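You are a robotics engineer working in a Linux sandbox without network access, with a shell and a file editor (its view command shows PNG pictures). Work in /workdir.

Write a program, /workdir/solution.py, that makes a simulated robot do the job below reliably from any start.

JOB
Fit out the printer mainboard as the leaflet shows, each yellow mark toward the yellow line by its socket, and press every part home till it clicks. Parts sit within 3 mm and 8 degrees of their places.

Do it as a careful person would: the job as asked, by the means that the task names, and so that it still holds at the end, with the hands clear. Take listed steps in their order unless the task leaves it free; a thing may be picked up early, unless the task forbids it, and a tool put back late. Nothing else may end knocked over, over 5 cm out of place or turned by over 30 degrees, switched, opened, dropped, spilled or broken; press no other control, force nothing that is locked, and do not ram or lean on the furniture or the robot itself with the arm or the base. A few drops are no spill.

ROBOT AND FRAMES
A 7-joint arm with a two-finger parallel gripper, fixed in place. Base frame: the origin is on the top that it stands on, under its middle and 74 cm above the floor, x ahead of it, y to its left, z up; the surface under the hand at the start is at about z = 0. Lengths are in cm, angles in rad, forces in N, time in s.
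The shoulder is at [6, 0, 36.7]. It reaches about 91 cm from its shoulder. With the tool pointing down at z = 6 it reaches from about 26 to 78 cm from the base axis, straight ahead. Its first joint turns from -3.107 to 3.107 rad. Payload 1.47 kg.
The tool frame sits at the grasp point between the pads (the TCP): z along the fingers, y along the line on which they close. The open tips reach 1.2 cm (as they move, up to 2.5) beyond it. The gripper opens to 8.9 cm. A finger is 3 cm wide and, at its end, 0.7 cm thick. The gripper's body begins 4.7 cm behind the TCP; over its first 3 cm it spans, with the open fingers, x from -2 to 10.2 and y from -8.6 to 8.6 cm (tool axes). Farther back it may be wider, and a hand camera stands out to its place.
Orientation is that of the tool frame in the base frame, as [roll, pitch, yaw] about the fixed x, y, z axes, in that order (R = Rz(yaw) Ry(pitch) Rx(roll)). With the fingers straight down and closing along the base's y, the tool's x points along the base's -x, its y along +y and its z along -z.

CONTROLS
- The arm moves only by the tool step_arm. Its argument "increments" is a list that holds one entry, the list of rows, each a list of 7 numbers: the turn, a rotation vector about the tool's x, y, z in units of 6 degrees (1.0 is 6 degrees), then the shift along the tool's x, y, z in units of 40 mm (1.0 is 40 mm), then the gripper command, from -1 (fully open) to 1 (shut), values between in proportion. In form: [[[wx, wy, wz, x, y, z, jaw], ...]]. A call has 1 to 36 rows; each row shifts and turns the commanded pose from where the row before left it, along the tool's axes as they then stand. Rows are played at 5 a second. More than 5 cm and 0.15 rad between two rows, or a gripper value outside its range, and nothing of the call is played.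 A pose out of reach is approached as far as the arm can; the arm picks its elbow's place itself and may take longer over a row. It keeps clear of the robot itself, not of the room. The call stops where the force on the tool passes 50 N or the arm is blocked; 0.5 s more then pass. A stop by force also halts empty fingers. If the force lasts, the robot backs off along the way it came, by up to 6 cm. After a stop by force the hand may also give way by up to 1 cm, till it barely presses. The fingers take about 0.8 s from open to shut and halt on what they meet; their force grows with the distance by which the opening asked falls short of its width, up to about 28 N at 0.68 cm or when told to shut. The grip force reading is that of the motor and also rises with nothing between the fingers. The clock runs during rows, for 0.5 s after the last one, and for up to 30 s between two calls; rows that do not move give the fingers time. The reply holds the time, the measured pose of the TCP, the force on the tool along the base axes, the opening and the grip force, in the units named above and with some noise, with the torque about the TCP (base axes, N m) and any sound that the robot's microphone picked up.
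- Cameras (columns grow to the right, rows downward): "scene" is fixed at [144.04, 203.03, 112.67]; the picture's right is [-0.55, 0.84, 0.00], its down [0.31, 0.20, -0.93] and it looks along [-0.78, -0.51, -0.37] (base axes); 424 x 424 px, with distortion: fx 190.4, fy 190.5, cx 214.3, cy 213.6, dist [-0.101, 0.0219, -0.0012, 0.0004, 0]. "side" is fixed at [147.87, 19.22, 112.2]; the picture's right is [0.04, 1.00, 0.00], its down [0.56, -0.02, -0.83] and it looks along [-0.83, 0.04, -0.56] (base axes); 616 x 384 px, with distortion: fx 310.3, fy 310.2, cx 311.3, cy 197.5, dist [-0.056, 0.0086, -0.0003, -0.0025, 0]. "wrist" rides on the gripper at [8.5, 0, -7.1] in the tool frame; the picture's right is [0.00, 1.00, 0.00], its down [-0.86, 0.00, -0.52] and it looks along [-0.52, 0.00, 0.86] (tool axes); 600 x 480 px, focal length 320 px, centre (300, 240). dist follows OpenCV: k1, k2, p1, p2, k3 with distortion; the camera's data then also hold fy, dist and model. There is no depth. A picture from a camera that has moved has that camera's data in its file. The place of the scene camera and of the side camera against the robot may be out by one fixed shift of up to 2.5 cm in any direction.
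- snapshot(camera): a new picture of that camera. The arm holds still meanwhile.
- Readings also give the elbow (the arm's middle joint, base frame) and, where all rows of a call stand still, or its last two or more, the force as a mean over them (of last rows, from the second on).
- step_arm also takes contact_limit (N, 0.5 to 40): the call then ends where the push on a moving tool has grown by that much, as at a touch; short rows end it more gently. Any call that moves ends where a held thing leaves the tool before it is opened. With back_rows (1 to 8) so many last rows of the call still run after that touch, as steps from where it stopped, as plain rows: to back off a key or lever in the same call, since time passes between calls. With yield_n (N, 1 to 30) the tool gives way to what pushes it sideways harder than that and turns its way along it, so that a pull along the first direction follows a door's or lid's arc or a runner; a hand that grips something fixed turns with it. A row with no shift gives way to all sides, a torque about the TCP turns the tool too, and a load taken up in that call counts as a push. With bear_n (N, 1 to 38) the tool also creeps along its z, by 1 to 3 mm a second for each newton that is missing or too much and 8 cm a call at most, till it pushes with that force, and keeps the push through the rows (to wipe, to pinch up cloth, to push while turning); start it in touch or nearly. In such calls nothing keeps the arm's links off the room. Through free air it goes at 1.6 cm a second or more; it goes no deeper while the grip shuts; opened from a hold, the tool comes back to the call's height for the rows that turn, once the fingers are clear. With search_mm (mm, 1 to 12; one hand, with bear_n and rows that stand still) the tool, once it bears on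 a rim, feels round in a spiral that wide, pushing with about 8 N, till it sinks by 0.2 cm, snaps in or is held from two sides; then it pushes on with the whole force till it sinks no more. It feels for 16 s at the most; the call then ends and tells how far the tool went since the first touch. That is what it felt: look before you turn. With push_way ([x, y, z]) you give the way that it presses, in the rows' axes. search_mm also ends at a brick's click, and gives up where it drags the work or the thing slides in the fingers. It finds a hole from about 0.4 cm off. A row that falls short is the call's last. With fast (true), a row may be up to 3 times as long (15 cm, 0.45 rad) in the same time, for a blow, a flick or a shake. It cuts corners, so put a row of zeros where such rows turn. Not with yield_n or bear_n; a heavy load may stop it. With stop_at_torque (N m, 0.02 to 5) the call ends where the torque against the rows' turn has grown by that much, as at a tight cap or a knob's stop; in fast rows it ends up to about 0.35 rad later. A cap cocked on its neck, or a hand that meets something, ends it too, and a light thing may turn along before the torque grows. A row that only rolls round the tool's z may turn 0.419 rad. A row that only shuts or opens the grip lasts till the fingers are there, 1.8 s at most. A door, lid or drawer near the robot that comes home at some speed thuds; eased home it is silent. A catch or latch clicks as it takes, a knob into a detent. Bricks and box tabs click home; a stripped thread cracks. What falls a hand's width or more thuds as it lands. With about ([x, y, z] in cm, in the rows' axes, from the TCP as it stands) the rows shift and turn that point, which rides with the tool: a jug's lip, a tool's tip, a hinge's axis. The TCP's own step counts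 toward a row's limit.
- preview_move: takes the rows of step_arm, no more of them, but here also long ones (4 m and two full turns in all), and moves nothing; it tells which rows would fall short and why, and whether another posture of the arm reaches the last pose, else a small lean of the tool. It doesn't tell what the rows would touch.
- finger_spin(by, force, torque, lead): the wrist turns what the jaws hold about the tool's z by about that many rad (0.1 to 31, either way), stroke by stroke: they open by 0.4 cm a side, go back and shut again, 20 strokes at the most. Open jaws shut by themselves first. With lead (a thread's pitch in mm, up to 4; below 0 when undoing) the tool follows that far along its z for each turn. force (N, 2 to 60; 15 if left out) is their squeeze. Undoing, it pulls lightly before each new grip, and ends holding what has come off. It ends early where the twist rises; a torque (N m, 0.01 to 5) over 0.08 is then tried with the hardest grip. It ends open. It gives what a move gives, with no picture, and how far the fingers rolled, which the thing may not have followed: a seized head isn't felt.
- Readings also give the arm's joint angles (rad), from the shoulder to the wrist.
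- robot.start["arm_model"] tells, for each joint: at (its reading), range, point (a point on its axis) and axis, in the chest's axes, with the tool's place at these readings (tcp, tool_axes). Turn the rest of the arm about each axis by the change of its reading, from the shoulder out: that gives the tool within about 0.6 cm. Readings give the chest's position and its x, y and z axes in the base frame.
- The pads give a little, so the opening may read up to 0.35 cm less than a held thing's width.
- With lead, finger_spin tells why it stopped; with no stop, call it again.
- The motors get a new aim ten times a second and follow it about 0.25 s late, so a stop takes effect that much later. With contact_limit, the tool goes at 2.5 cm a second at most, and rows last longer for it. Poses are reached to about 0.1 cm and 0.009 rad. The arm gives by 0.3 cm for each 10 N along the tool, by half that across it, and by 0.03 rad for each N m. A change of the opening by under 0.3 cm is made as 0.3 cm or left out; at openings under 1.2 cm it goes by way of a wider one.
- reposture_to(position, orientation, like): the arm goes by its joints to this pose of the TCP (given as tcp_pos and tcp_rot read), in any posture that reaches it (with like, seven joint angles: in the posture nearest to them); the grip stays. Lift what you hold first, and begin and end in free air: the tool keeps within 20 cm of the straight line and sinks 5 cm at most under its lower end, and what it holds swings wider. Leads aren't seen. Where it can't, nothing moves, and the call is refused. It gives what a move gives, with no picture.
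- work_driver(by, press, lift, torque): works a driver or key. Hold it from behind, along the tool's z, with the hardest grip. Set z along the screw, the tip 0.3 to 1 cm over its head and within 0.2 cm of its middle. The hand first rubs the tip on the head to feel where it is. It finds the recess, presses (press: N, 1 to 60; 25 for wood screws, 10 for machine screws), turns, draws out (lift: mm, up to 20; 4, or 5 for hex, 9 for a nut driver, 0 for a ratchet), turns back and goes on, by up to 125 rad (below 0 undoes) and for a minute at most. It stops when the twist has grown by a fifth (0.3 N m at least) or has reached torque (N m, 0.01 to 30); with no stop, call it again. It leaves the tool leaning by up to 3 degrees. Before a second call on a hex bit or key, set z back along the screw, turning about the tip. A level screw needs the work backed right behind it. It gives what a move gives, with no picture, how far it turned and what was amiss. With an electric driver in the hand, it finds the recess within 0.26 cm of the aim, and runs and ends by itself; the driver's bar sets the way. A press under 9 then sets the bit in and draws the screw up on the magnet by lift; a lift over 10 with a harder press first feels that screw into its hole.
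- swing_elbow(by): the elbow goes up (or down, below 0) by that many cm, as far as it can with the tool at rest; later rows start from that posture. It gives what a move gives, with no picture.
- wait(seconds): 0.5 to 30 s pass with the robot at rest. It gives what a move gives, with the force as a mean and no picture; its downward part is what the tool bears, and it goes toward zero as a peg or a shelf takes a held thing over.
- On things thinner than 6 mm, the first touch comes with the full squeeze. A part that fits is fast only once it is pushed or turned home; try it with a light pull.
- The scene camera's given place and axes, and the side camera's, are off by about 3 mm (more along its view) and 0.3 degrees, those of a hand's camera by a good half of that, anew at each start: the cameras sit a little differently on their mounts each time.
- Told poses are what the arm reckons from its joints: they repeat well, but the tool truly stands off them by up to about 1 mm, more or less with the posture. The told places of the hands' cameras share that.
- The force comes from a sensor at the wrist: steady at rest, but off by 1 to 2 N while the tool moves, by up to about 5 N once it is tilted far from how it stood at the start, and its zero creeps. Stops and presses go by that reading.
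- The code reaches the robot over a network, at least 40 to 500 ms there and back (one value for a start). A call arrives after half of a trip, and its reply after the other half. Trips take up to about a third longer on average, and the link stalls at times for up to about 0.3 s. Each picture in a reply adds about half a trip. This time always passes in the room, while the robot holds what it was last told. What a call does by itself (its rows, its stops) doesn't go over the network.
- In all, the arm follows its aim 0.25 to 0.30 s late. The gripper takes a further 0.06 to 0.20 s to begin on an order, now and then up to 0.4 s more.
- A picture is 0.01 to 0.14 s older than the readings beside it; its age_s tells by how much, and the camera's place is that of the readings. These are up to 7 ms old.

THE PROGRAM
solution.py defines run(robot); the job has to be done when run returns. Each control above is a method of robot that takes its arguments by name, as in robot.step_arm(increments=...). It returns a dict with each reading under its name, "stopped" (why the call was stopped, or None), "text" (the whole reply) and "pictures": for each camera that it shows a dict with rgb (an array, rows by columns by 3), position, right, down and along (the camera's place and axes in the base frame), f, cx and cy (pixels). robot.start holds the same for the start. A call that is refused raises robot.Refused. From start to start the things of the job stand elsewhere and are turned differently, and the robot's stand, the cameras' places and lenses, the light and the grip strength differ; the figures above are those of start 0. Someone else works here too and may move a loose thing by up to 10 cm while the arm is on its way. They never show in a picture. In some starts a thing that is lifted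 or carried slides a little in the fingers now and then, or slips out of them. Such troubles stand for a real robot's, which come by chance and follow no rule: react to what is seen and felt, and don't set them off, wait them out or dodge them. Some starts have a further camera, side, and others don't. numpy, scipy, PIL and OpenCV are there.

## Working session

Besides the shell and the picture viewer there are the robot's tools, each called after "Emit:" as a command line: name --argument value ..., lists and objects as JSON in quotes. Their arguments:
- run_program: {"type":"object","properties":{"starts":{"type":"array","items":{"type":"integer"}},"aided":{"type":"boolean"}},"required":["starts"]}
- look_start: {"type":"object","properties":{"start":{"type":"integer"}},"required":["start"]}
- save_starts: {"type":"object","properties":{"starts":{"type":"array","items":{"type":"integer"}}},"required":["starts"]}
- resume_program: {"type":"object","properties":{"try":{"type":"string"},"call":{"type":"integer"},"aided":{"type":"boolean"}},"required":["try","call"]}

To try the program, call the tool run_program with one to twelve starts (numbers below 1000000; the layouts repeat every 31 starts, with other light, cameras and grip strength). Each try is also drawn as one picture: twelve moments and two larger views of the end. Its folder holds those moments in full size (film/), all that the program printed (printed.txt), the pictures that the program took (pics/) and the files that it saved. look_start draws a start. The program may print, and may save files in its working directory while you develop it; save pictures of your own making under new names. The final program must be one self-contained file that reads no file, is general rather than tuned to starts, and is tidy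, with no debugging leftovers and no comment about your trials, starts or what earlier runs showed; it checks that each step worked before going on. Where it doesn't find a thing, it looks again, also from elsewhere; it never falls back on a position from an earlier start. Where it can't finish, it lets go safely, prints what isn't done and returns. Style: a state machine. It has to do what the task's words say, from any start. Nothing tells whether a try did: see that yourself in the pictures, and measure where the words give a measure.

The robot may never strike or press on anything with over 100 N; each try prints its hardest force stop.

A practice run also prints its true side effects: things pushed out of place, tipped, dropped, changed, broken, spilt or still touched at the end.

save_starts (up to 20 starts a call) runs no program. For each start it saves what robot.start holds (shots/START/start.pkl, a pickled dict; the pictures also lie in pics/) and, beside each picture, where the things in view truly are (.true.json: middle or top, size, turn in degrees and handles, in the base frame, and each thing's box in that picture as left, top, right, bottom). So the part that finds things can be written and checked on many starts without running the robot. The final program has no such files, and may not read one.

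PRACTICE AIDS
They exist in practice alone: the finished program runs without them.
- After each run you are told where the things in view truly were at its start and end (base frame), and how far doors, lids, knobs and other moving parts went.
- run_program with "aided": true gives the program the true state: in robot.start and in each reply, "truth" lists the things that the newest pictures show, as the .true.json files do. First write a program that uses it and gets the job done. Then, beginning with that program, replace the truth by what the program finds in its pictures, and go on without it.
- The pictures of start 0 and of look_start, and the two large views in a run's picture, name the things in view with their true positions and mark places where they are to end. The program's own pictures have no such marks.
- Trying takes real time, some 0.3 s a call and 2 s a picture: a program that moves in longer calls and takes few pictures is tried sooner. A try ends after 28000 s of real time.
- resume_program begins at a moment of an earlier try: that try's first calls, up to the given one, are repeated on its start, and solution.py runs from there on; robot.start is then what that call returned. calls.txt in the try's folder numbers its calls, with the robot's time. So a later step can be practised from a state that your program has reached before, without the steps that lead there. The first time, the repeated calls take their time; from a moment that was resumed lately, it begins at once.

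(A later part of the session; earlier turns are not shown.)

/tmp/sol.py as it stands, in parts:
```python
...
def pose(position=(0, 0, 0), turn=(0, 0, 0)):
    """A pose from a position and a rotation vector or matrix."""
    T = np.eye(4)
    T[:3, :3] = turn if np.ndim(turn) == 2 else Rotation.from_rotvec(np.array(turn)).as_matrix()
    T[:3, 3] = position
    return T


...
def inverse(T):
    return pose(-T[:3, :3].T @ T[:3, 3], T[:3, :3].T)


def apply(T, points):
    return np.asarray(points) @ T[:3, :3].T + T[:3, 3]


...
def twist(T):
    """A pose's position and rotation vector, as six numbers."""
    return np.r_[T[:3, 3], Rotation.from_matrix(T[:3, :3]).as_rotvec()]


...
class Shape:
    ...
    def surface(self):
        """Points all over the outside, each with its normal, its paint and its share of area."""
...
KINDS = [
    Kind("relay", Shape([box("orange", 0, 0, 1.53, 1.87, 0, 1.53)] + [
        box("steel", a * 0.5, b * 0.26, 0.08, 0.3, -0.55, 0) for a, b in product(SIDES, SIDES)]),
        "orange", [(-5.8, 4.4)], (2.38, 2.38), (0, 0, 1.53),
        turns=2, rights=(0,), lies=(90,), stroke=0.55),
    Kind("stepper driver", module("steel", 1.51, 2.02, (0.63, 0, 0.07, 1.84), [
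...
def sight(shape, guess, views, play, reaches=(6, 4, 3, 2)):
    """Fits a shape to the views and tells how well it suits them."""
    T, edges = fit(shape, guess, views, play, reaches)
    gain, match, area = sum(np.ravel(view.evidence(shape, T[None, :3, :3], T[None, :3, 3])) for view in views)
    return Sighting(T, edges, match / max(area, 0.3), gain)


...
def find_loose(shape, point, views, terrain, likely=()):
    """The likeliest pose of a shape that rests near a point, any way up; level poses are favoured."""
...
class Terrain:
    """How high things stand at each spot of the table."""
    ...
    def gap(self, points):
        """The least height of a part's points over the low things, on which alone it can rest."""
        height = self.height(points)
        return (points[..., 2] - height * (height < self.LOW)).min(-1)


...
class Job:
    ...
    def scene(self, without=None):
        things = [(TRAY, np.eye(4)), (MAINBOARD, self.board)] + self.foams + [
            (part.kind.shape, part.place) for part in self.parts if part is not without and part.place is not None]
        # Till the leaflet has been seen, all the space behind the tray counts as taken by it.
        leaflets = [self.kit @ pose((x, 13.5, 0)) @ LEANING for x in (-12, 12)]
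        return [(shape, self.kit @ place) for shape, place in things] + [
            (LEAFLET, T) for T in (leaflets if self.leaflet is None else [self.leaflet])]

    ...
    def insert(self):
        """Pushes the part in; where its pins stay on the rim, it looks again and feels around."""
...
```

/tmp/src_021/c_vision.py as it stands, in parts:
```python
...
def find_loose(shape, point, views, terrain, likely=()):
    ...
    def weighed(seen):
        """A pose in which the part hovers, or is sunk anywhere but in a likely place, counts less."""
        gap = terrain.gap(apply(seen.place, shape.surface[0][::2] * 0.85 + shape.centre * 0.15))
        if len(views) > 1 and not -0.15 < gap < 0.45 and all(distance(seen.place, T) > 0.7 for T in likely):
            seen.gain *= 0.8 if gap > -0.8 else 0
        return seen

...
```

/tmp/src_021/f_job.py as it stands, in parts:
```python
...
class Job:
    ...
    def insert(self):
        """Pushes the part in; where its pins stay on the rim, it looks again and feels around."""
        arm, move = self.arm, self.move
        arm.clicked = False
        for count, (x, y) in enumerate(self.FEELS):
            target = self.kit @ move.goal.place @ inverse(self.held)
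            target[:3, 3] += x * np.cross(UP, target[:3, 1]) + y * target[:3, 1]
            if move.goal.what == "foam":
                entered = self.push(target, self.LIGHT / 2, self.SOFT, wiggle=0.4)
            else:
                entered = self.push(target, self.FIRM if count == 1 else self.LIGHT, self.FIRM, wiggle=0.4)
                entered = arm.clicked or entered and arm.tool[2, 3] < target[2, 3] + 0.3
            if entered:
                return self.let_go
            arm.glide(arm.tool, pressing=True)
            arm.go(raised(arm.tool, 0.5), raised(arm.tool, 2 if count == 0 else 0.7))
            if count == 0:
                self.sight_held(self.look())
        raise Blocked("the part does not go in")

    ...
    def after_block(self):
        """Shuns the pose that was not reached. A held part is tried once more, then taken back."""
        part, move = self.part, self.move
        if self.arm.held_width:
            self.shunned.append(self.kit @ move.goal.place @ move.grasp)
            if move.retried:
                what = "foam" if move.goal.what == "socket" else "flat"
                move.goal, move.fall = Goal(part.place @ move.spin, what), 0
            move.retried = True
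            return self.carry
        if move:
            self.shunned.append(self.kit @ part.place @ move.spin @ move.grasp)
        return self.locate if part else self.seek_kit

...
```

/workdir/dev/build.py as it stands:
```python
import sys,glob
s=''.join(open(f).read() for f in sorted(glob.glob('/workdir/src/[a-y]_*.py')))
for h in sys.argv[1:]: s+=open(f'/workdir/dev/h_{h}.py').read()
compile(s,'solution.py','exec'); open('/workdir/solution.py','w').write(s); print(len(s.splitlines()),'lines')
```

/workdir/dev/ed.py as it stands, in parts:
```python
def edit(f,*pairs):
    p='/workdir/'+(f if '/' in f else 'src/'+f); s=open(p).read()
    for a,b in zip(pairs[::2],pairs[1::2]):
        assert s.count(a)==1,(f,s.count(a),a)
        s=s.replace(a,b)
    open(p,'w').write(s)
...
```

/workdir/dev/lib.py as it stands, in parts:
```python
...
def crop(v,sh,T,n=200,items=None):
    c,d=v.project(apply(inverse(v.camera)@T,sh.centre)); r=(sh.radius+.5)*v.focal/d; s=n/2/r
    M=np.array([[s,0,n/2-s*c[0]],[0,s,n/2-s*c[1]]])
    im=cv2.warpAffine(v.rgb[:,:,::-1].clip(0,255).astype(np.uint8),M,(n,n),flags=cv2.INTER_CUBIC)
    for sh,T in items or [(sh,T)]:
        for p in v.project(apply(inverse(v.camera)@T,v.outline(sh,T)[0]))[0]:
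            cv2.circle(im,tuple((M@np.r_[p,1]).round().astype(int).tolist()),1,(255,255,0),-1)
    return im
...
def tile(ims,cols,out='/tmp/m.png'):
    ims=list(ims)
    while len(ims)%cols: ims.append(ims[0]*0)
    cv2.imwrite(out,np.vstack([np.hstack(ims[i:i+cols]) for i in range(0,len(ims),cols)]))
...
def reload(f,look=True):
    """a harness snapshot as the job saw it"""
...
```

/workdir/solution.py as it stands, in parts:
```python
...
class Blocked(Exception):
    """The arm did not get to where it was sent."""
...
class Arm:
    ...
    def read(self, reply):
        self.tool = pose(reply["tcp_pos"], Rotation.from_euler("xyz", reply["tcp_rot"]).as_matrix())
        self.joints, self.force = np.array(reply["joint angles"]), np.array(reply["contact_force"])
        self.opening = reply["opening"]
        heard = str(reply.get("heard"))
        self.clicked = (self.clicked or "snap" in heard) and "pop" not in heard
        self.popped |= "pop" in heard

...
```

View /tmp/m.png

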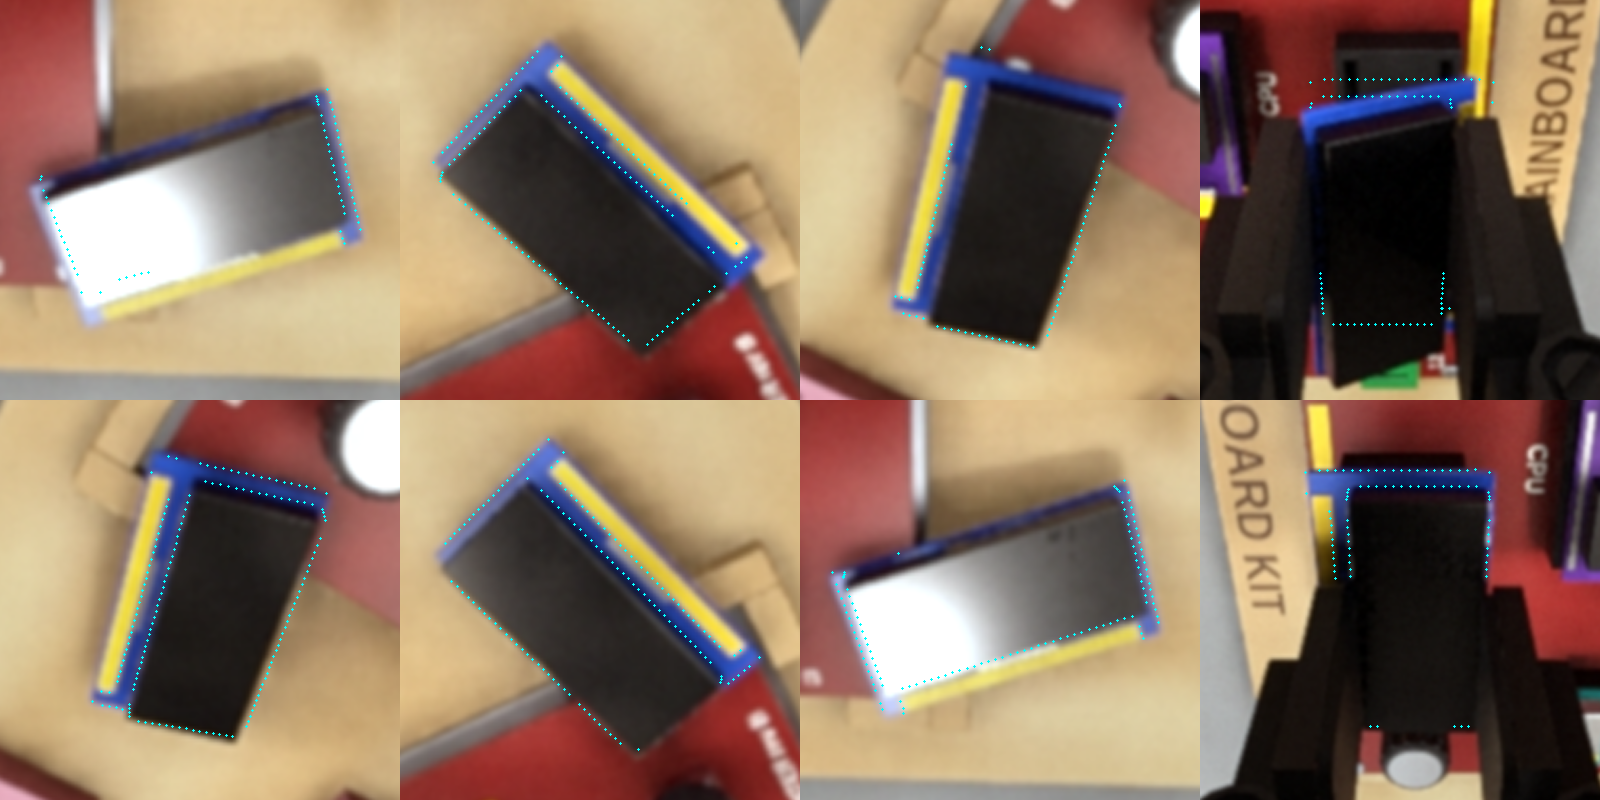

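```bash
cd /workdir && cat > /tmp/v.py <<'E'
import sys; sys.path.insert(0,'/workdir/dev')
from lib import *
import sol
ims=[]; rng=np.random.default_rng(0)
for ns,c in (((49,50,51,53),(12.64,-5.15,2.38)),((59,60,61,62),(12.43,-4.98,2.4))):
    vs=[reload(glob.glob(f'runs/021_start129/s0{n}_*')[0]) for n in ns]; h=vs.pop()
    sh=KINDS[7].shape; K=vs[-1].kit; ter=Terrain(vs[0].scene[:-1])
    s=find_loose(sh,apply(K,c),vs,ter); R=[]
    for i in range(30):
        G=s.place@pose(rng.normal(size=3)*.15+(0,0,.2),rng.normal(size=3)*(.15,.15,.03))
        R.append(sight(sh,G,vs,(0.3,0.3,0.3,0.2,0.2,0.2)))
    R.sort(key=lambda r:-r.merit)
    for r in R[:12:2]: print('   ',np.round([r.edges,r.colours,r.gain,r.merit],2),twist(inverse(K)@r.place).round(2),ter.gap(apply(r.place,sh.surface[0][::2]*.85+sh.centre*.15)).round(2))
    print([twist(inverse(K)@v.board).round(2) for v in vs])
    for v in vs: v.scene=[]; ims.append(crop(v,sh,R[0].place,400))
tile(ims,3)
E
OMP_NUM_THREADS=1 python3 /tmp/v.py
```

```text
    [ 0.7   0.68 25.71 17.89] [12.67 -5.24  1.99 -0.11  0.13  0.32] -0.22
    [ 0.77  0.61 22.81 17.66] [12.65 -5.2   1.97  0.05  0.08  0.33] -0.34
    [ 0.67  0.67 25.76 17.38] [12.66 -5.25  1.99 -0.1   0.11  0.32] -0.24
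    [ 0.63  0.68 26.09 16.4 ] [12.68 -5.26  1.97 -0.14  0.11  0.32] -0.28
    [ 0.61  0.68 26.39 16.23] [12.67 -5.26  1.95 -0.14  0.08  0.32] -0.36
    [ 0.62  0.68 26.11 16.1 ] [12.67 -5.25  1.95 -0.14  0.11  0.33] -0.31
[array([ 0.08, -0.05,  0.01,  0.  , -0.  , -0.  ]), array([ 0.09,  0.  ,  0.01,  0.  , -0.  ,  0.  ]), array([ 0.07, -0.03,  0.03,  0.  , -0.  , -0.  ])]
    [ 0.76  0.69 25.82 19.72] [12.38 -4.84  2.04 -0.07  0.14  0.3 ] -0.15
    [ 0.68  0.7  26.4  17.98] [12.38 -4.86  2.04 -0.12  0.14  0.31] -0.21
    [ 0.68  0.69 26.15 17.83] [12.37 -4.86  2.06 -0.11  0.15  0.31] -0.17
    [ 0.66  0.69 26.15 17.2 ] [12.39 -4.87  2.03 -0.15  0.12  0.31] -0.28
    [ 0.65  0.69 26.32 16.99] [12.39 -4.89  2.05 -0.16  0.12  0.31] -0.25
    [ 0.66  0.68 25.64 16.93] [12.39 -4.89  2.08 -0.16  0.12  0.31] -0.23
[array([ 0.02, -0.08,  0.03,  0.  , -0.  ,  0.  ]), array([ 0.03, -0.05,  0.01,  0.  , -0.  ,  0.  ]), array([ 0.04, -0.04,  0.  ,  0.  , -0.  ,  0.  ])]
```

View /tmp/m.png

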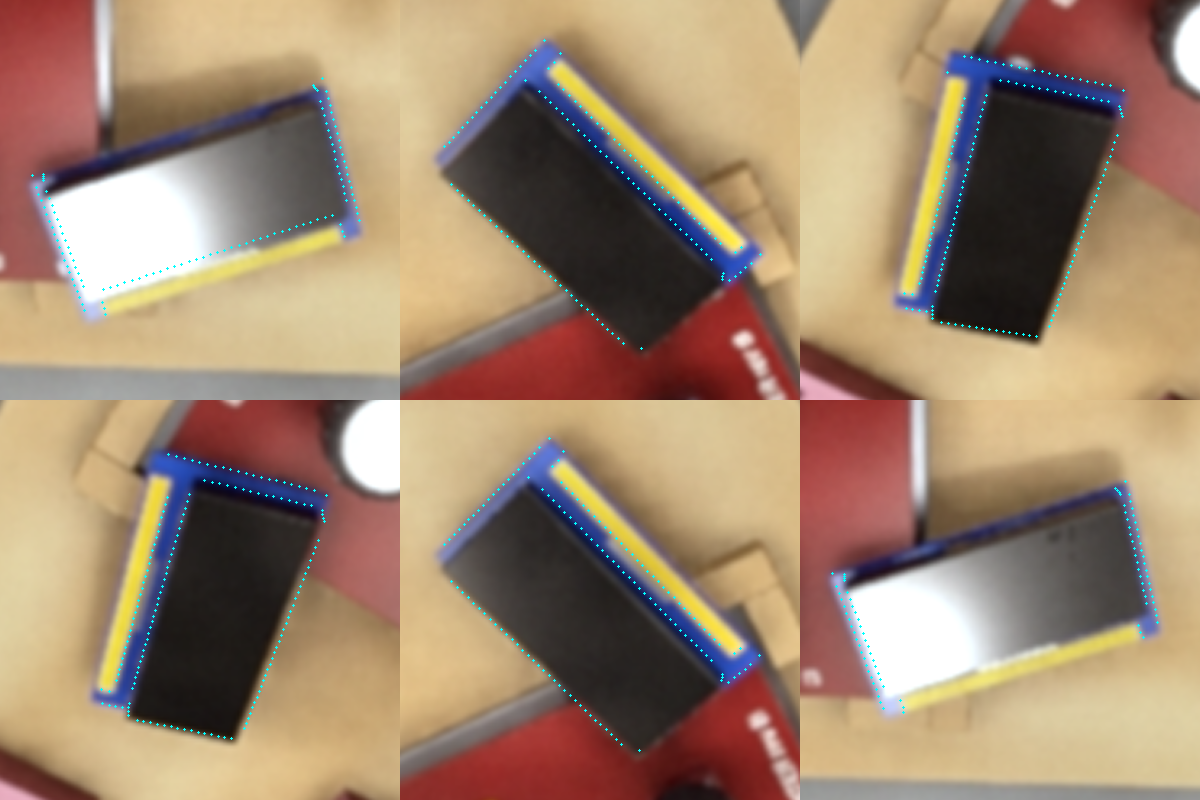

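```bash
cd /workdir && python3 - <<'E'
import sys; sys.path.insert(0,'/workdir/dev')
from ed import *
edit('c_vision.py','seen.gain *= 0.8 if gap > -0.8 else 0','seen.gain *= min(0.8, 0.9 + gap / 2) if gap > -0.8 else 0')
edit('f_job.py','''        raise Blocked("the part does not go in")''','''        move.retried = True
        raise Blocked("the part does not go in")''')
E
python3 dev/build.py; awk 'length>120{print FILENAME": "FNR": "length}' src/*.py; python3 - <<'E'
import ast,re,collections
s=open('/workdir/solution.py').read(); t=ast.parse(s)
c=collections.Counter(re.findall(r'\w+',s))
names={n.name for n in ast.walk(t) if isinstance(n,(ast.FunctionDef,ast.ClassDef))}|{n.id for n in ast.walk(t) if isinstance(n,ast.Name) and isinstance(n.ctx,ast.Store)}|{n.attr for n in ast.walk(t) if isinstance(n,ast.Attribute) and isinstance(n.ctx,ast.Store)}
print([n for n in names if c[n]<2])
for f in ast.walk(t):
    if isinstance(f,ast.FunctionDef):
        st={n.id for n in ast.walk(f) if isinstance(n,ast.Name) and isinstance(n.ctx,ast.Store)}|{a.arg for a in f.args.args}
        ld={n.id for n in ast.walk(f) if isinstance(n,ast.Name) and isinstance(n.ctx,ast.Load)}
        if st-ld-{'_','self'}: print(f.name,st-ld)
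E
OMP_NUM_THREADS=1 timeout 570 python3 dev/loosetest.py 1 4 2>&1 | cut -c1-150
```

```text
1708 lines
[]
_start5 29 stepper  [-3.5 14.5  1.1] tilt 156/180 err 0.32 e0.70 c0.65 g2.9
_start5 33 stepper  [-3.5 14.6  1.1] tilt 180/180 err 0.08 e0.78 c0.75 g3.4
start30 87 stepper  [ 7.6 13.4  1.3] tilt 120/132 err 0.28 e0.61 c0.68 g2.3
start30 91 stepper  [ 7.7 13.3  1.3] tilt 132/132 err 0.09 e0.92 c0.71 g2.4
_start4 137 screen m [  5.7 -10.9   1.3] tilt 60/62 err 0.07 e0.96 c0.87 g18.4
_start4 141 screen m [  5.7 -10.9   1.3] tilt 61/62 err 0.06 e0.95 c0.87 g18.3
_start6 233 screen m [ 3.8 -1.5  3.7] tilt 168/169 err 0.07 e1.00 c0.95 g30.6
start25 251 terminal [-16.2  -2.    2.2] tilt 90/90 err 0.17 e0.77 c0.67 g5.1
_start9 59 stepper  [-16.   -4.1   2.3] tilt 120/121 err 0.06 e0.99 c0.67 g3.1
start30 56 stepper  [20.9  4.2  2.1] tilt 90/103 err 0.23 e0.72 c0.55 g2.8
_start0 126 red fuse [-14.2  -3.1   1.7] tilt 97/88 err 0.07 e0.98 c0.87 g7.4
start30 21 stepper  [ 5.3 13.3  1.3] tilt 48/43 err 0.47 e0.56 c0.71 g3.3
157
```

```bash
cd /workdir && python3 dev/build.py log && python3 -c "import solution" && cp -r src /tmp/src_022
```

```text
1781 lines
```

Emit:
run_program --starts '[159,161,164,165,166,167,169,170,171,172,173,174]' --aided false

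```text
start 159: the program ran to its end; ended at 659 s after 455 calls; force stops 0; side effects: none; picture: runs/022_start159/film.png
truly, at the start (base frame, cm): stepper driver middle [25.0, -37.5, 2.9], turned -180.0 degrees; stepper driver middle [19.2, -37.5, 2.9], turned -180.0 degrees; stepper driver middle [13.4, -37.5, 2.9], turned -90.0 degrees; stepper driver middle [19.2, -30.5, 2.9], turned 90.0 degrees; plug-in relay middle [62.8, -37.5, 3.0], turned -180.0 degrees; red fuse middle [62.8, -23.5, 2.8], turned -180.0 degrees; blue fuse middle [62.8, -30.5, 2.8], turned -90.0 degrees; purple processor module middle [57.0, -34.4, 2.7], turned -90.0 degrees; teal radio module middle [25.0, -30.5, 2.6], turned -180.0 degrees; green terminal plug middle [68.6, -37.5, 3.0], turned -180.0 degrees; green terminal plug middle [68.6, -30.5, 3.0], turned -90.0 degrees; green terminal plug middle [68.6, -23.4, 3.0], turned -180.0 degrees; screen module middle [22.0, -23.5, 2.6], turned -180.0 degrees; menu wheel middle [20.6, -16.3, 0.8], turned -176.0 degrees; printer mainboard middle [41.0, -29.0, 2.8], turned -180.0 degrees; mainboard kit board middle [41.0, -30.5, 1.3], turned -180.0 degrees
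truly, at the end (base frame, cm): stepper driver middle [43.5, -33.6, 3.9], turned -180.0 degrees; stepper driver middle [40.7, -33.6, 3.9], turned -180.0 degrees; stepper driver middle [32.3, -33.6, 3.9], turned -180.0 degrees; stepper driver middle [37.9, -33.6, 3.9], turned -180.0 degrees; stepper driver middle [35.1, -33.6, 3.9], turned -180.0 degrees; plug-in relay middle [46.9, -33.4, 3.9], turned -180.0 degrees; red fuse middle [46.9, -29.0, 3.7], turned -180.0 degrees; blue fuse middle [46.9, -24.6, 3.7], turned 180.0 degrees; purple processor module middle [40.9, -29.0, 3.7], turned 180.0 degrees; teal radio module middle [33.7, -29.0, 3.6], turned -180.0 degrees; green terminal plug middle [50.4, -24.6, 3.9], turned 180.0 degrees; green terminal plug middle [50.5, -29.0, 3.9], turned -180.0 degrees; green terminal plug middle [50.5, -33.4, 3.9], turned 180.0 degrees; screen module middle [40.3, -24.4, 3.7], turned -180.0 degrees; menu wheel middle [33.3, -24.6, 4.0], turned 93.0 degrees; printer mainboard middle [41.1, -29.0, 2.8], turned -180.0 degrees
All parts are pressed home.

start 161: the program ran to its end; ended at 790 s after 488 calls; force stops 0; side effects: none; picture: runs/022_start161/film.png
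truly, at the start (base frame, cm): stepper driver middle [60.0, -22.5, 2.9], turned 0.0 degrees; stepper driver middle [65.8, -22.5, 2.9], turned 0.0 degrees; stepper driver middle [71.6, -22.5, 2.9], turned 90.0 degrees; stepper driver middle [65.8, -29.5, 2.9], turned -90.0 degrees; stepper driver middle [71.6, -29.5, 2.9], turned 0.0 degrees; plug-in relay middle [22.2, -22.5, 3.0], turned 0.0 degrees; red fuse middle [22.2, -36.5, 2.8], turned 0.0 degrees; blue fuse middle [22.2, -29.5, 2.8], turned 90.0 degrees; purple processor module middle [28.0, -25.6, 2.7], turned 90.0 degrees; teal radio module middle [60.0, -29.5, 2.6], turned 0.0 degrees; green terminal plug middle [16.4, -22.5, 3.0], turned 0.0 degrees; green terminal plug middle [16.4, -29.5, 3.0], turned 90.0 degrees; green terminal plug middle [16.4, -36.5, 3.0], turned 0.0 degrees; screen module middle [63.0, -36.5, 2.6], turned 0.0 degrees; menu wheel middle [63.9, -47.0, 0.9], turned -120.0 degrees; printer mainboard middle [44.0, -31.0, 2.8], turned 0.0 degrees
truly, at the end (base frame, cm): stepper driver middle [41.6, -26.4, 3.9], turned 0.0 degrees; stepper driver middle [44.4, -26.4, 3.9], turned 0.0 degrees; stepper driver middle [47.2, -26.4, 3.9], turned 0.0 degrees; stepper driver middle [50.0, -26.4, 3.9], turned 0.0 degrees; stepper driver middle [52.8, -26.4, 3.9], turned 0.0 degrees; plug-in relay middle [38.2, -26.6, 3.9], turned 1.0 degrees; red fuse middle [38.2, -31.1, 3.7], turned 0.0 degrees; blue fuse middle [38.2, -35.4, 3.7], turned 0.0 degrees; purple processor module middle [44.1, -31.0, 3.7], turned 0.0 degrees; teal radio module middle [51.4, -31.0, 3.6], turned 0.0 degrees; green terminal plug middle [34.6, -26.7, 3.9], turned 0.0 degrees; green terminal plug middle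 [34.6, -31.0, 3.9], turned 0.0 degrees; green terminal plug middle [34.6, -35.5, 3.9], turned 0.0 degrees; screen module middle [44.8, -35.6, 3.6], turned 0.0 degrees; menu wheel middle [51.8, -35.4, 4.0], turned 73.0 degrees; printer mainboard middle [44.0, -31.0, 2.8], turned 0.0 degrees
All parts are pressed home.

start 164: the program ran to its end; ended at 625 s after 454 calls; force stops 0; side effects: none; picture: runs/022_start164/film.png
truly, at the start (base frame, cm): stepper driver middle [58.3, 26.5, 2.9], turned 45.0 degrees; stepper driver middle [62.4, 30.6, 2.9], turned 45.0 degrees; stepper driver middle [66.5, 34.7, 2.9], turned 135.0 degrees; stepper driver middle [67.4, 25.7, 2.9], turned -45.0 degrees; stepper driver middle [71.5, 29.8, 2.9], turned 45.0 degrees; plug-in relay middle [31.6, -0.2, 3.0], turned 45.0 degrees; blue fuse middle [36.6, -5.2, 2.8], turned 135.0 degrees; purple processor module middle [37.9, 1.7, 2.7], turned 135.0 degrees; teal radio module middle [63.3, 21.6, 2.6], turned 45.0 degrees; green terminal plug middle [32.5, -9.3, 3.0], turned 135.0 degrees; green terminal plug middle [37.4, -14.2, 3.0], turned 45.0 degrees; screen module middle [70.4, 18.7, 2.6], turned 45.0 degrees; menu wheel middle [75.4, 14.9, 0.8], turned 114.0 degrees; mainboard leaflet middle [33.9, 26.3, 13.3], turned 42.0 degrees; mainboard kit board middle [52.0, 10.3, 1.3], turned 45.0 degrees; printer mainboard middle [53.0, 9.2, 2.8], turned 45.0 degrees
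truly, at the end (base frame, cm): stepper driver middle [48.1, 10.7, 3.9], turned 44.0 degrees; stepper driver middle [50.1, 12.7, 3.9], turned 45.0 degrees; stepper driver middle [52.1, 14.7, 3.9], turned 45.0 degrees; stepper driver middle [54.0, 16.7, 3.9], turned 45.0 degrees; stepper driver middle [56.0, 18.6, 3.9], turned 45.0 degrees; plug-in relay middle [45.8, 8.2, 3.9], turned 47.0 degrees; red fuse middle [48.9, 5.1, 3.7], turned 45.0 degrees; blue fuse middle [52.0, 2.0, 3.7], turned 45.0 degrees; purple processor module middle [53.1, 9.3, 3.7], turned 45.0 degrees; teal radio module middle [58.3, 14.4, 3.6], turned 45.0 degrees; green terminal plug middle [43.3, 5.7, 3.9], turned 45.0 degrees; green terminal plug middle [46.4, 2.5, 3.9], turned 45.0 degrees; green terminal plug middle [49.5, -0.6, 3.9], turned 45.0 degrees; screen module middle [56.8, 6.5, 3.6], turned 45.0 degrees; menu wheel middle [61.7, 11.6, 4.0], turned -171.0 degrees; printer mainboard middle [53.0, 9.2, 2.8], turned 45.0 degrees
truly, parts that move: brown mailer front wall turns from 90 (shut) to 0 (open) degrees: 0 at the start, 0 to 0 on the way, 0 at the end
All parts are pressed home.

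start 165: the program ran to its end; ended at 684 s after 455 calls; force stops 0; side effects: none; picture: runs/022_start165/film.png
truly, at the start (base frame, cm): stepper driver middle [60.0, -22.5, 2.9], turned 0.0 degrees; stepper driver middle [65.8, -22.5, 2.9], turned 0.0 degrees; stepper driver middle [71.6, -22.5, 2.9], turned 90.0 degrees; stepper driver middle [65.8, -29.5, 2.9], turned -90.0 degrees; stepper driver middle [71.6, -29.5, 2.9], turned 0.0 degrees; plug-in relay middle [22.2, -22.5, 3.0], turned 0.0 degrees; red fuse middle [22.2, -36.5, 2.8], turned 0.0 degrees; blue fuse middle [22.2, -29.5, 2.8], turned 90.0 degrees; purple processor module middle [28.0, -25.6, 2.7], turned 90.0 degrees; teal radio module middle [60.0, -29.5, 2.6], turned 0.0 degrees; green terminal plug middle [16.4, -22.5, 3.0], turned 0.0 degrees; green terminal plug middle [16.4, -29.5, 3.0], turned 90.0 degrees; green terminal plug middle [16.4, -36.5, 3.0], turned 0.0 degrees; screen module middle [63.0, -36.5, 2.6], turned 0.0 degrees; menu wheel middle [60.7, -41.8, 0.8], turned -119.0 degrees; printer mainboard middle [44.0, -31.0, 2.8], turned 0.0 degrees
truly, at the end (base frame, cm): stepper driver middle [44.4, -26.5, 3.9], turned 0.0 degrees; stepper driver middle [41.6, -26.5, 3.9], turned 0.0 degrees; stepper driver middle [47.2, -26.5, 3.9], turned 0.0 degrees; stepper driver middle [50.0, -26.5, 3.9], turned 0.0 degrees; stepper driver middle [52.8, -26.4, 3.9], turned 0.0 degrees; plug-in relay middle [38.2, -26.7, 3.9], turned 0.0 degrees; red fuse middle [38.2, -31.1, 3.7], turned 0.0 degrees; blue fuse middle [38.2, -35.5, 3.7], turned 0.0 degrees; purple processor module middle [44.1, -31.1, 3.7], turned 0.0 degrees; teal radio module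 middle [51.4, -31.1, 3.6], turned 0.0 degrees; green terminal plug middle [34.6, -26.7, 3.9], turned 0.0 degrees; green terminal plug middle [34.6, -31.1, 4.0], turned 0.0 degrees; green terminal plug middle [34.6, -35.5, 3.9], turned 0.0 degrees; screen module middle [44.8, -35.7, 3.6], turned 0.0 degrees; menu wheel middle [51.8, -35.5, 4.0], turned -34.0 degrees; printer mainboard middle [44.0, -31.1, 2.8], turned 0.0 degrees
All parts are pressed home.

start 166: the program ran to its end; ended at 740 s after 464 calls; force stops 0; side effects: none; picture: runs/022_start166/film.png
truly, at the start (base frame, cm): stepper driver middle [60.0, -22.5, 2.9], turned 0.0 degrees; stepper driver middle [65.8, -22.5, 2.9], turned 0.0 degrees; stepper driver middle [71.6, -22.5, 2.9], turned 90.0 degrees; stepper driver middle [65.8, -29.5, 2.9], turned -90.0 degrees; stepper driver middle [71.6, -29.5, 2.9], turned 0.0 degrees; plug-in relay middle [22.2, -22.5, 3.0], turned 0.0 degrees; purple processor module middle [28.0, -25.6, 2.7], turned 90.0 degrees; teal radio module middle [60.0, -29.5, 2.6], turned 0.0 degrees; screen module middle [63.0, -36.5, 2.6], turned 0.0 degrees; menu wheel middle [64.9, -45.6, 0.8], turned -61.0 degrees; mainboard leaflet middle [47.0, -5.9, 13.3], turned -3.0 degrees; printer mainboard middle [44.0, -31.0, 2.8], turned 0.0 degrees; mainboard kit board middle [44.0, -29.5, 1.3], turned 0.0 degrees
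truly, at the end (base frame, cm): stepper driver middle [44.4, -26.5, 3.9], turned 0.0 degrees; stepper driver middle [41.6, -26.5, 3.9], turned 0.0 degrees; stepper driver middle [47.2, -26.4, 3.9], turned 0.0 degrees; stepper driver middle [50.0, -26.4, 3.9], turned 0.0 degrees; stepper driver middle [52.8, -26.4, 3.9], turned 0.0 degrees; plug-in relay middle [38.2, -26.7, 3.9], turned 0.0 degrees; red fuse middle [38.2, -31.1, 3.7], turned 1.0 degrees; blue fuse middle [38.2, -35.5, 3.7], turned 0.0 degrees; purple processor module middle [44.1, -31.1, 3.7], turned 0.0 degrees; teal radio module middle [51.4, -31.0, 3.6], turned 0.0 degrees; green terminal plug middle [34.6, -26.7, 3.9], turned 0.0 degrees; green terminal plug middle [34.6, -31.1, 3.9], turned 0.0 degrees; green terminal plug middle [34.6, -35.5, 3.9], turned 0.0 degrees; screen module middle [44.8, -35.6, 3.6], turned 0.0 degrees; menu wheel middle [51.8, -35.4, 4.0], turned -13.0 degrees; printer mainboard middle [44.0, -31.1, 2.8], turned 0.0 degrees
All parts are pressed home.

start 167: the program ran to its end; ended at 669 s after 452 calls; force stops 0; side effects: none; picture: runs/022_start167/film.png
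truly, at the start (base frame, cm): stepper driver middle [58.3, 26.5, 2.9], turned 45.0 degrees; stepper driver middle [62.4, 30.6, 2.9], turned 45.0 degrees; stepper driver middle [66.5, 34.7, 2.9], turned 135.0 degrees; stepper driver middle [67.4, 25.7, 2.9], turned -45.0 degrees; stepper driver middle [71.5, 29.8, 2.9], turned 45.0 degrees; plug-in relay middle [31.6, -0.2, 3.0], turned 45.0 degrees; red fuse middle [41.5, -10.1, 2.8], turned 45.0 degrees; blue fuse middle [36.6, -5.1, 2.8], turned 135.0 degrees; purple processor module middle [37.9, 1.7, 2.7], turned 135.0 degrees; teal radio module middle [63.3, 21.6, 2.6], turned 45.0 degrees; green terminal plug middle [27.5, -4.3, 3.0], turned 45.0 degrees; green terminal plug middle [32.5, -9.3, 3.0], turned 135.0 degrees; green terminal plug middle [37.4, -14.2, 3.0], turned 45.0 degrees; screen module middle [70.3, 18.8, 2.6], turned 45.0 degrees; menu wheel middle [75.9, 17.1, 0.8], turned -15.0 degrees; mainboard leaflet middle [34.2, 26.5, 13.3], turned 45.0 degrees
truly, at the end (base frame, cm): stepper driver middle [48.1, 10.7, 3.9], turned 45.0 degrees; stepper driver middle [50.1, 12.7, 3.9], turned 45.0 degrees; stepper driver middle [52.0, 14.7, 3.9], turned 45.0 degrees; stepper driver middle [54.0, 16.7, 3.9], turned 45.0 degrees; stepper driver middle [56.0, 18.6, 3.9], turned 45.0 degrees; plug-in relay middle [45.8, 8.2, 3.9], turned 45.0 degrees; red fuse middle [48.9, 5.1, 3.7], turned 45.0 degrees; blue fuse middle [52.1, 2.0, 3.7], turned 45.0 degrees; purple processor module middle [53.1, 9.3, 3.7], turned 45.0 degrees; teal radio module middle [58.3, 14.4, 3.6], turned 45.0 degrees; green terminal plug middle [43.3, 5.6, 3.9], turned 45.0 degrees; green terminal plug middle [46.4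, 2.5, 3.9], turned 45.0 degrees; green terminal plug middle [49.5, -0.6, 4.0], turned 45.0 degrees; screen module middle [56.9, 6.5, 3.6], turned 45.0 degrees; menu wheel middle [61.7, 11.6, 4.0], turned 79.0 degrees; printer mainboard middle [53.0, 9.2, 2.8], turned 45.0 degrees
All parts are pressed home.

start 169: the program ran to its end; ended at 2075 s after 1273 calls; force stops 0; side effects: none; picture: runs/022_start169/film.png
truly, at the start (base frame, cm): stepper driver middle [30.0, -37.5, 2.9], turned -180.0 degrees; stepper driver middle [24.2, -37.5, 2.9], turned -180.0 degrees; stepper driver middle [18.4, -37.5, 2.9], turned -90.0 degrees; stepper driver middle [24.2, -30.5, 2.9], turned 90.0 degrees; stepper driver middle [18.4, -30.5, 2.9], turned -180.0 degrees; plug-in relay middle [67.8, -37.5, 3.0], turned -180.0 degrees; red fuse middle [67.8, -23.5, 2.8], turned -180.0 degrees; blue fuse middle [67.8, -30.5, 2.8], turned -90.0 degrees; purple processor module middle [62.0, -34.4, 2.7], turned -90.0 degrees; teal radio module middle [30.0, -30.5, 2.6], turned -180.0 degrees; green terminal plug middle [73.6, -37.5, 3.0], turned -180.0 degrees; green terminal plug middle [73.6, -30.5, 3.0], turned -90.0 degrees; green terminal plug middle [73.6, -23.4, 3.0], turned -180.0 degrees; screen module middle [27.0, -23.5, 2.6], turned -180.0 degrees; menu wheel middle [29.0, -18.4, 0.8], turned 46.0 degrees; printer mainboard middle [46.0, -29.0, 2.8], turned -180.0 degrees
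truly, at the end (base frame, cm): stepper driver middle [37.2, -33.5, 3.9], turned 180.0 degrees; stepper driver middle [45.6, -33.5, 3.9], turned -180.0 degrees; stepper driver middle [40.0, -33.5, 3.9], turned -180.0 degrees; stepper driver middle [48.4, -33.5, 3.9], turned 180.0 degrees; stepper driver middle [42.8, -33.5, 3.9], turned 180.0 degrees; plug-in relay middle [51.8, -33.4, 3.9], turned 180.0 degrees; red fuse middle [51.8, -28.9, 3.7], turned 180.0 degrees; blue fuse middle [51.8, -24.5, 3.7], turned 180.0 degrees; purple processor module middle [45.9, -28.9, 3.7], turned 180.0 degrees; teal radio module middle [38.6, -28.9, 3.6], turned 180.0 degrees; green terminal plug middle [55.4, -29.0, 3.9], turned 180.0 degrees; green terminal plug middle [55.4, -24.5, 3.9], turned 180.0 degrees; green terminal plug middle [55.4, -33.3, 3.9], turned -180.0 degrees; screen module middle [45.3, -24.3, 3.6], turned 180.0 degrees; menu wheel middle [38.2, -24.5, 4.0], turned -43.0 degrees; printer mainboard middle [46.0, -28.9, 2.8], turned 180.0 degrees
truly, parts that move: brown mailer front wall turns from 90 (shut) to 0 (open) degrees: 0 at the start, 0 to 0 on the way, 0 at the end
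All parts are pressed home.

start 170: the program ran to its end; ended at 718 s after 508 calls; force stops 0; side effects: none; picture: runs/022_start170/film.png
truly, at the start (base frame, cm): stepper driver middle [20.0, -32.5, 2.9], turned -180.0 degrees; stepper driver middle [14.2, -32.5, 2.9], turned -180.0 degrees; stepper driver middle [14.2, -25.5, 2.9], turned 90.0 degrees; plug-in relay middle [57.8, -32.5, 3.0], turned -180.0 degrees; red fuse middle [57.8, -18.5, 2.8], turned -180.0 degrees; blue fuse middle [57.8, -25.5, 2.8], turned -90.0 degrees; purple processor module middle [52.0, -29.4, 2.7], turned -90.0 degrees; teal radio module middle [20.0, -25.5, 2.6], turned -180.0 degrees; green terminal plug middle [63.6, -32.5, 3.0], turned -180.0 degrees; green terminal plug middle [63.6, -25.5, 3.0], turned -90.0 degrees; green terminal plug middle [63.6, -18.4, 3.0], turned -180.0 degrees; screen module middle [17.0, -18.5, 2.6], turned -180.0 degrees; menu wheel middle [17.9, -11.2, 0.8], turned -104.0 degrees; mainboard leaflet middle [34.2, -48.1, 13.3], turned -180.0 degrees; printer mainboard middle [36.0, -24.0, 2.8], turned -180.0 degrees; mainboard kit board middle [36.0, -25.5, 1.3], turned -180.0 degrees
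truly, at the end (base frame, cm): stepper driver middle [38.4, -28.6, 3.9], turned 180.0 degrees; stepper driver middle [35.6, -28.6, 3.9], turned -180.0 degrees; stepper driver middle [27.2, -28.6, 3.9], turned 180.0 degrees; stepper driver middle [30.0, -28.6, 3.9], turned 180.0 degrees; stepper driver middle [32.8, -28.6, 3.9], turned -180.0 degrees; plug-in relay middle [41.8, -28.4, 3.9], turned 180.0 degrees; red fuse middle [41.8, -24.1, 3.7], turned -180.0 degrees; blue fuse middle [41.8, -19.6, 3.7], turned 180.0 degrees; purple processor module middle [35.8, -24.0, 3.7], turned 180.0 degrees; teal radio module middle [28.6, -24.0, 3.6], turned 180.0 degrees; green terminal plug middle [45.4, -24.0, 3.9], turned -180.0 degrees; green terminal plug middle [45.4, -19.6, 3.9], turned 180.0 degrees; green terminal plug middle [45.4, -28.4, 3.9], turned -180.0 degrees; screen module middle [35.2, -19.4, 3.6], turned 180.0 degrees; menu wheel middle [28.2, -19.6, 4.0], turned -35.0 degrees; printer mainboard middle [36.0, -24.0, 2.8], turned 180.0 degrees
truly, parts that move: brown mailer left inner wall turns from 90 (shut) to 0 (open) degrees: 0 at the start, 0 to 0 on the way, 0 at the end
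All parts are pressed home.

start 171: the program ran to its end; ended at 646 s after 448 calls; force stops 0; side effects: none; picture: runs/022_start171/film.png
truly, at the start (base frame, cm): red fuse middle [62.8, -18.5, 2.8], turned -180.0 degrees; blue fuse middle [62.8, -25.5, 2.8], turned -90.0 degrees; purple processor module middle [57.0, -29.4, 2.7], turned -90.0 degrees; green terminal plug middle [68.6, -32.5, 3.0], turned -180.0 degrees; green terminal plug middle [68.6, -25.5, 3.0], turned -90.0 degrees; green terminal plug middle [68.6, -18.4, 3.0], turned -180.0 degrees; screen module middle [22.0, -18.5, 2.6], turned -180.0 degrees; printer mainboard middle [41.0, -24.0, 2.8], turned -180.0 degrees; mainboard kit board middle [41.0, -25.5, 1.3], turned -180.0 degrees
truly, at the end (base frame, cm): stepper driver middle [37.8, -28.6, 3.9], turned -180.0 degrees; stepper driver middle [32.2, -28.6, 3.9], turned 180.0 degrees; stepper driver middle [35.0, -28.6, 3.9], turned 180.0 degrees; stepper driver middle [40.6, -28.6, 3.9], turned -180.0 degrees; stepper driver middle [43.4, -28.6, 3.9], turned -180.0 degrees; plug-in relay middle [46.8, -28.4, 3.9], turned -180.0 degrees; red fuse middle [46.8, -24.0, 3.7], turned -180.0 degrees; blue fuse middle [46.8, -19.6, 3.7], turned 180.0 degrees; purple processor module middle [40.9, -24.0, 3.7], turned 180.0 degrees; teal radio module middle [33.6, -24.0, 3.6], turned 180.0 degrees; green terminal plug middle [50.4, -24.0, 3.9], turned -180.0 degrees; green terminal plug middle [50.4, -19.7, 3.9], turned 180.0 degrees; green terminal plug middle [50.4, -28.4, 3.9], turned -180.0 degrees; screen module middle [40.2, -19.4, 3.6], turned 180.0 degrees; menu wheel middle [33.2, -19.6, 4.0],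 turned 73.0 degrees; printer mainboard middle [41.0, -24.0, 2.8], turned 180.0 degrees
truly, parts that move: brown mailer front wall turns from 90 (shut) to 0 (open) degrees: 0 at the start, 0 to 0 on the way, 0 at the end; brown mailer left inner wall turns from 90 (shut) to 0 (open) degrees: 0 at the start, 0 to 0 on the way, 0 at the end
All parts are pressed home.

start 172: the program ran to its end; ended at 724 s after 449 calls; force stops 0; side effects: none; picture: runs/022_start172/film.png
truly, at the start (base frame, cm): plug-in relay middle [62.8, -32.5, 3.0], turned -180.0 degrees; red fuse middle [62.8, -18.5, 2.8], turned -180.0 degrees; blue fuse middle [62.8, -25.5, 2.8], turned -90.0 degrees; purple processor module middle [57.0, -29.4, 2.7], turned -90.0 degrees; green terminal plug middle [68.6, -32.5, 3.0], turned -180.0 degrees; green terminal plug middle [68.6, -25.5, 3.0], turned -90.0 degrees; green terminal plug middle [68.6, -18.4, 3.0], turned -180.0 degrees; screen module middle [22.0, -18.5, 2.6], turned -180.0 degrees; printer mainboard middle [41.0, -24.0, 2.8], turned -180.0 degrees; mainboard kit board middle [41.0, -25.5, 1.3], turned -180.0 degrees
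truly, at the end (base frame, cm): stepper driver middle [40.6, -28.6, 3.9], turned 180.0 degrees; stepper driver middle [43.4, -28.6, 3.9], turned 180.0 degrees; stepper driver middle [37.8, -28.6, 3.9], turned 180.0 degrees; stepper driver middle [35.0, -28.6, 3.9], turned 180.0 degrees; stepper driver middle [32.2, -28.6, 3.9], turned 180.0 degrees; plug-in relay middle [46.8, -28.4, 3.9], turned -180.0 degrees; red fuse middle [46.8, -24.0, 3.7], turned 180.0 degrees; blue fuse middle [46.8, -19.6, 3.7], turned 180.0 degrees; purple processor module middle [40.8, -24.0, 3.7], turned 179.0 degrees; teal radio module middle [33.6, -24.0, 3.6], turned 180.0 degrees; green terminal plug middle [50.4, -24.0, 3.9], turned 180.0 degrees; green terminal plug middle [50.4, -19.6, 3.9], turned -180.0 degrees; green terminal plug middle [50.4, -28.4, 3.9], turned 180.0 degrees; screen module middle [40.2, -19.4, 3.6], turned 180.0 degrees; menu wheel middle [33.2, -19.6, 4.0], turned 153.0 degrees; printer mainboard middle [41.0, -24.0, 2.8], turned 180.0 degrees
truly, parts that move: brown mailer left outer wall turns from 90 (shut) to 0 (open) degrees: -0 at the start, -0 to -0 on the way, -0 at the end; brown mailer left inner wall turns from 90 (shut) to 0 (open) degrees: 0 at the start, 0 to 0 on the way, 0 at the end
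All parts are pressed home.

start 173: the program ran to its end; ended at 698 s after 448 calls; force stops 1, the hardest at 54 N; side effects: none; picture: runs/022_start173/film.png
truly, at the start (base frame, cm): stepper driver middle [58.3, 26.5, 2.9], turned 45.0 degrees; stepper driver middle [62.4, 30.6, 2.9], turned 45.0 degrees; stepper driver middle [66.5, 34.7, 2.9], turned 135.0 degrees; stepper driver middle [67.4, 25.7, 2.9], turned -45.0 degrees; stepper driver middle [71.5, 29.8, 2.9], turned 45.0 degrees; plug-in relay middle [31.6, -0.2, 3.0], turned 45.0 degrees; purple processor module middle [37.9, 1.7, 2.7], turned 135.0 degrees; teal radio module middle [63.3, 21.6, 2.6], turned 45.0 degrees; green terminal plug middle [27.5, -4.3, 3.0], turned 45.0 degrees; green terminal plug middle [32.5, -9.3, 3.0], turned 135.0 degrees; green terminal plug middle [37.4, -14.2, 3.0], turned 45.0 degrees; screen module middle [70.3, 18.8, 2.6], turned 45.0 degrees; menu wheel middle [71.2, 12.3, 0.8], turned 139.0 degrees; mainboard leaflet middle [33.7, 26.9, 13.3], turned 43.0 degrees; printer mainboard middle [53.0, 9.2, 2.8], turned 45.0 degrees; mainboard kit board middle [52.0, 10.3, 1.3], turned 45.0 degrees
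truly, at the end (base frame, cm): stepper driver middle [52.1, 14.7, 3.9], turned 45.0 degrees; stepper driver middle [48.1, 10.7, 3.9], turned 45.0 degrees; stepper driver middle [50.1, 12.7, 3.9], turned 45.0 degrees; stepper driver middle [54.0, 16.6, 3.9], turned 45.0 degrees; stepper driver middle [56.0, 18.6, 3.9], turned 45.0 degrees; plug-in relay middle [45.9, 8.2, 3.9], turned 45.0 degrees; red fuse middle [49.0, 5.0, 3.8], turned 45.0 degrees; blue fuse middle [52.1, 1.9, 3.7], turned 45.0 degrees; purple processor module middle [53.2, 9.3, 3.7], turned 45.0 degrees; teal radio module middle [58.3, 14.4, 3.6], turned 45.0 degrees; green terminal plug middle [43.3, 5.6, 3.9], turned 45.0 degrees; green terminal plug middle [46.4, 2.5, 3.9], turned 45.0 degrees; green terminal plug middle [49.5, -0.6, 3.9], turned 45.0 degrees; screen module middle [56.9, 6.4, 3.6], turned 45.0 degrees; menu wheel middle [61.7, 11.6, 4.0], turned -133.0 degrees; printer mainboard middle [53.1, 9.2, 2.8], turned 45.0 degrees
truly, parts that move: brown mailer front wall turns from 90 (shut) to 0 (open) degrees: 0 at the start, 0 to 0 on the way, 0 at the end
All parts are pressed home.

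start 174: the program ran to its end; ended at 657 s after 467 calls; force stops 0; side effects: none; picture: runs/022_start174/film.png
truly, at the start (base frame, cm): plug-in relay middle [31.6, -0.2, 3.0], turned 45.0 degrees; red fuse middle [41.5, -10.1, 2.8], turned 45.0 degrees; blue fuse middle [36.6, -5.1, 2.8], turned 135.0 degrees; purple processor module middle [37.9, 1.7, 2.7], turned 135.0 degrees; teal radio module middle [63.3, 21.6, 2.6], turned 45.0 degrees; green terminal plug middle [27.5, -4.3, 3.0], turned 45.0 degrees; green terminal plug middle [32.5, -9.3, 3.0], turned 135.0 degrees; green terminal plug middle [37.4, -14.2, 3.0], turned 45.0 degrees; screen module middle [70.3, 18.8, 2.6], turned 45.0 degrees; menu wheel middle [76.8, 19.7, 2.2], turned 61.0 degrees
truly, at the end (base frame, cm): stepper driver middle [50.1, 12.7, 3.9], turned 45.0 degrees; stepper driver middle [48.1, 10.7, 3.9], turned 45.0 degrees; stepper driver middle [52.0, 14.7, 3.9], turned 45.0 degrees; stepper driver middle [54.0, 16.7, 3.9], turned 45.0 degrees; stepper driver middle [56.0, 18.7, 3.9], turned 45.0 degrees; plug-in relay middle [45.9, 8.2, 3.9], turned 45.0 degrees; red fuse middle [49.0, 5.1, 3.7], turned 45.0 degrees; blue fuse middle [52.1, 2.0, 3.7], turned 45.0 degrees; purple processor module middle [53.2, 9.3, 3.7], turned 45.0 degrees; teal radio module middle [58.3, 14.4, 3.6], turned 45.0 degrees; green terminal plug middle [43.3, 5.6, 4.0], turned 45.0 degrees; green terminal plug middle [46.4, 2.5, 3.9], turned 45.0 degrees; green terminal plug middle [49.5, -0.6, 3.9], turned 45.0 degrees; screen module middle [56.9, 6.5, 3.6], turned 45.0 degrees; menu wheel middle [61.7, 11.6, 4.0], turned 84.0 degrees; printer mainboard middle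 [53.1, 9.2, 2.8], turned 45.0 degrees
truly, parts that move: brown mailer right front ear turns from 90 (shut) to 0 (open) degrees: -0 at the start, -0 to -0 on the way, -0 at the end; brown mailer back wall turns from 90 (shut) to 0 (open) degrees: -0 at the start, -0 to -0 on the way, -0 at the end; brown mailer front wall turns from 90 (shut) to 0 (open) degrees: 0 at the start, 0 to 0 on the way, 0 at the end; brown mailer left front ear turns from 90 (shut) to 0 (open) degrees: -0 at the start, -0 to -0 on the way, -0 at the end
All parts are pressed home.
```

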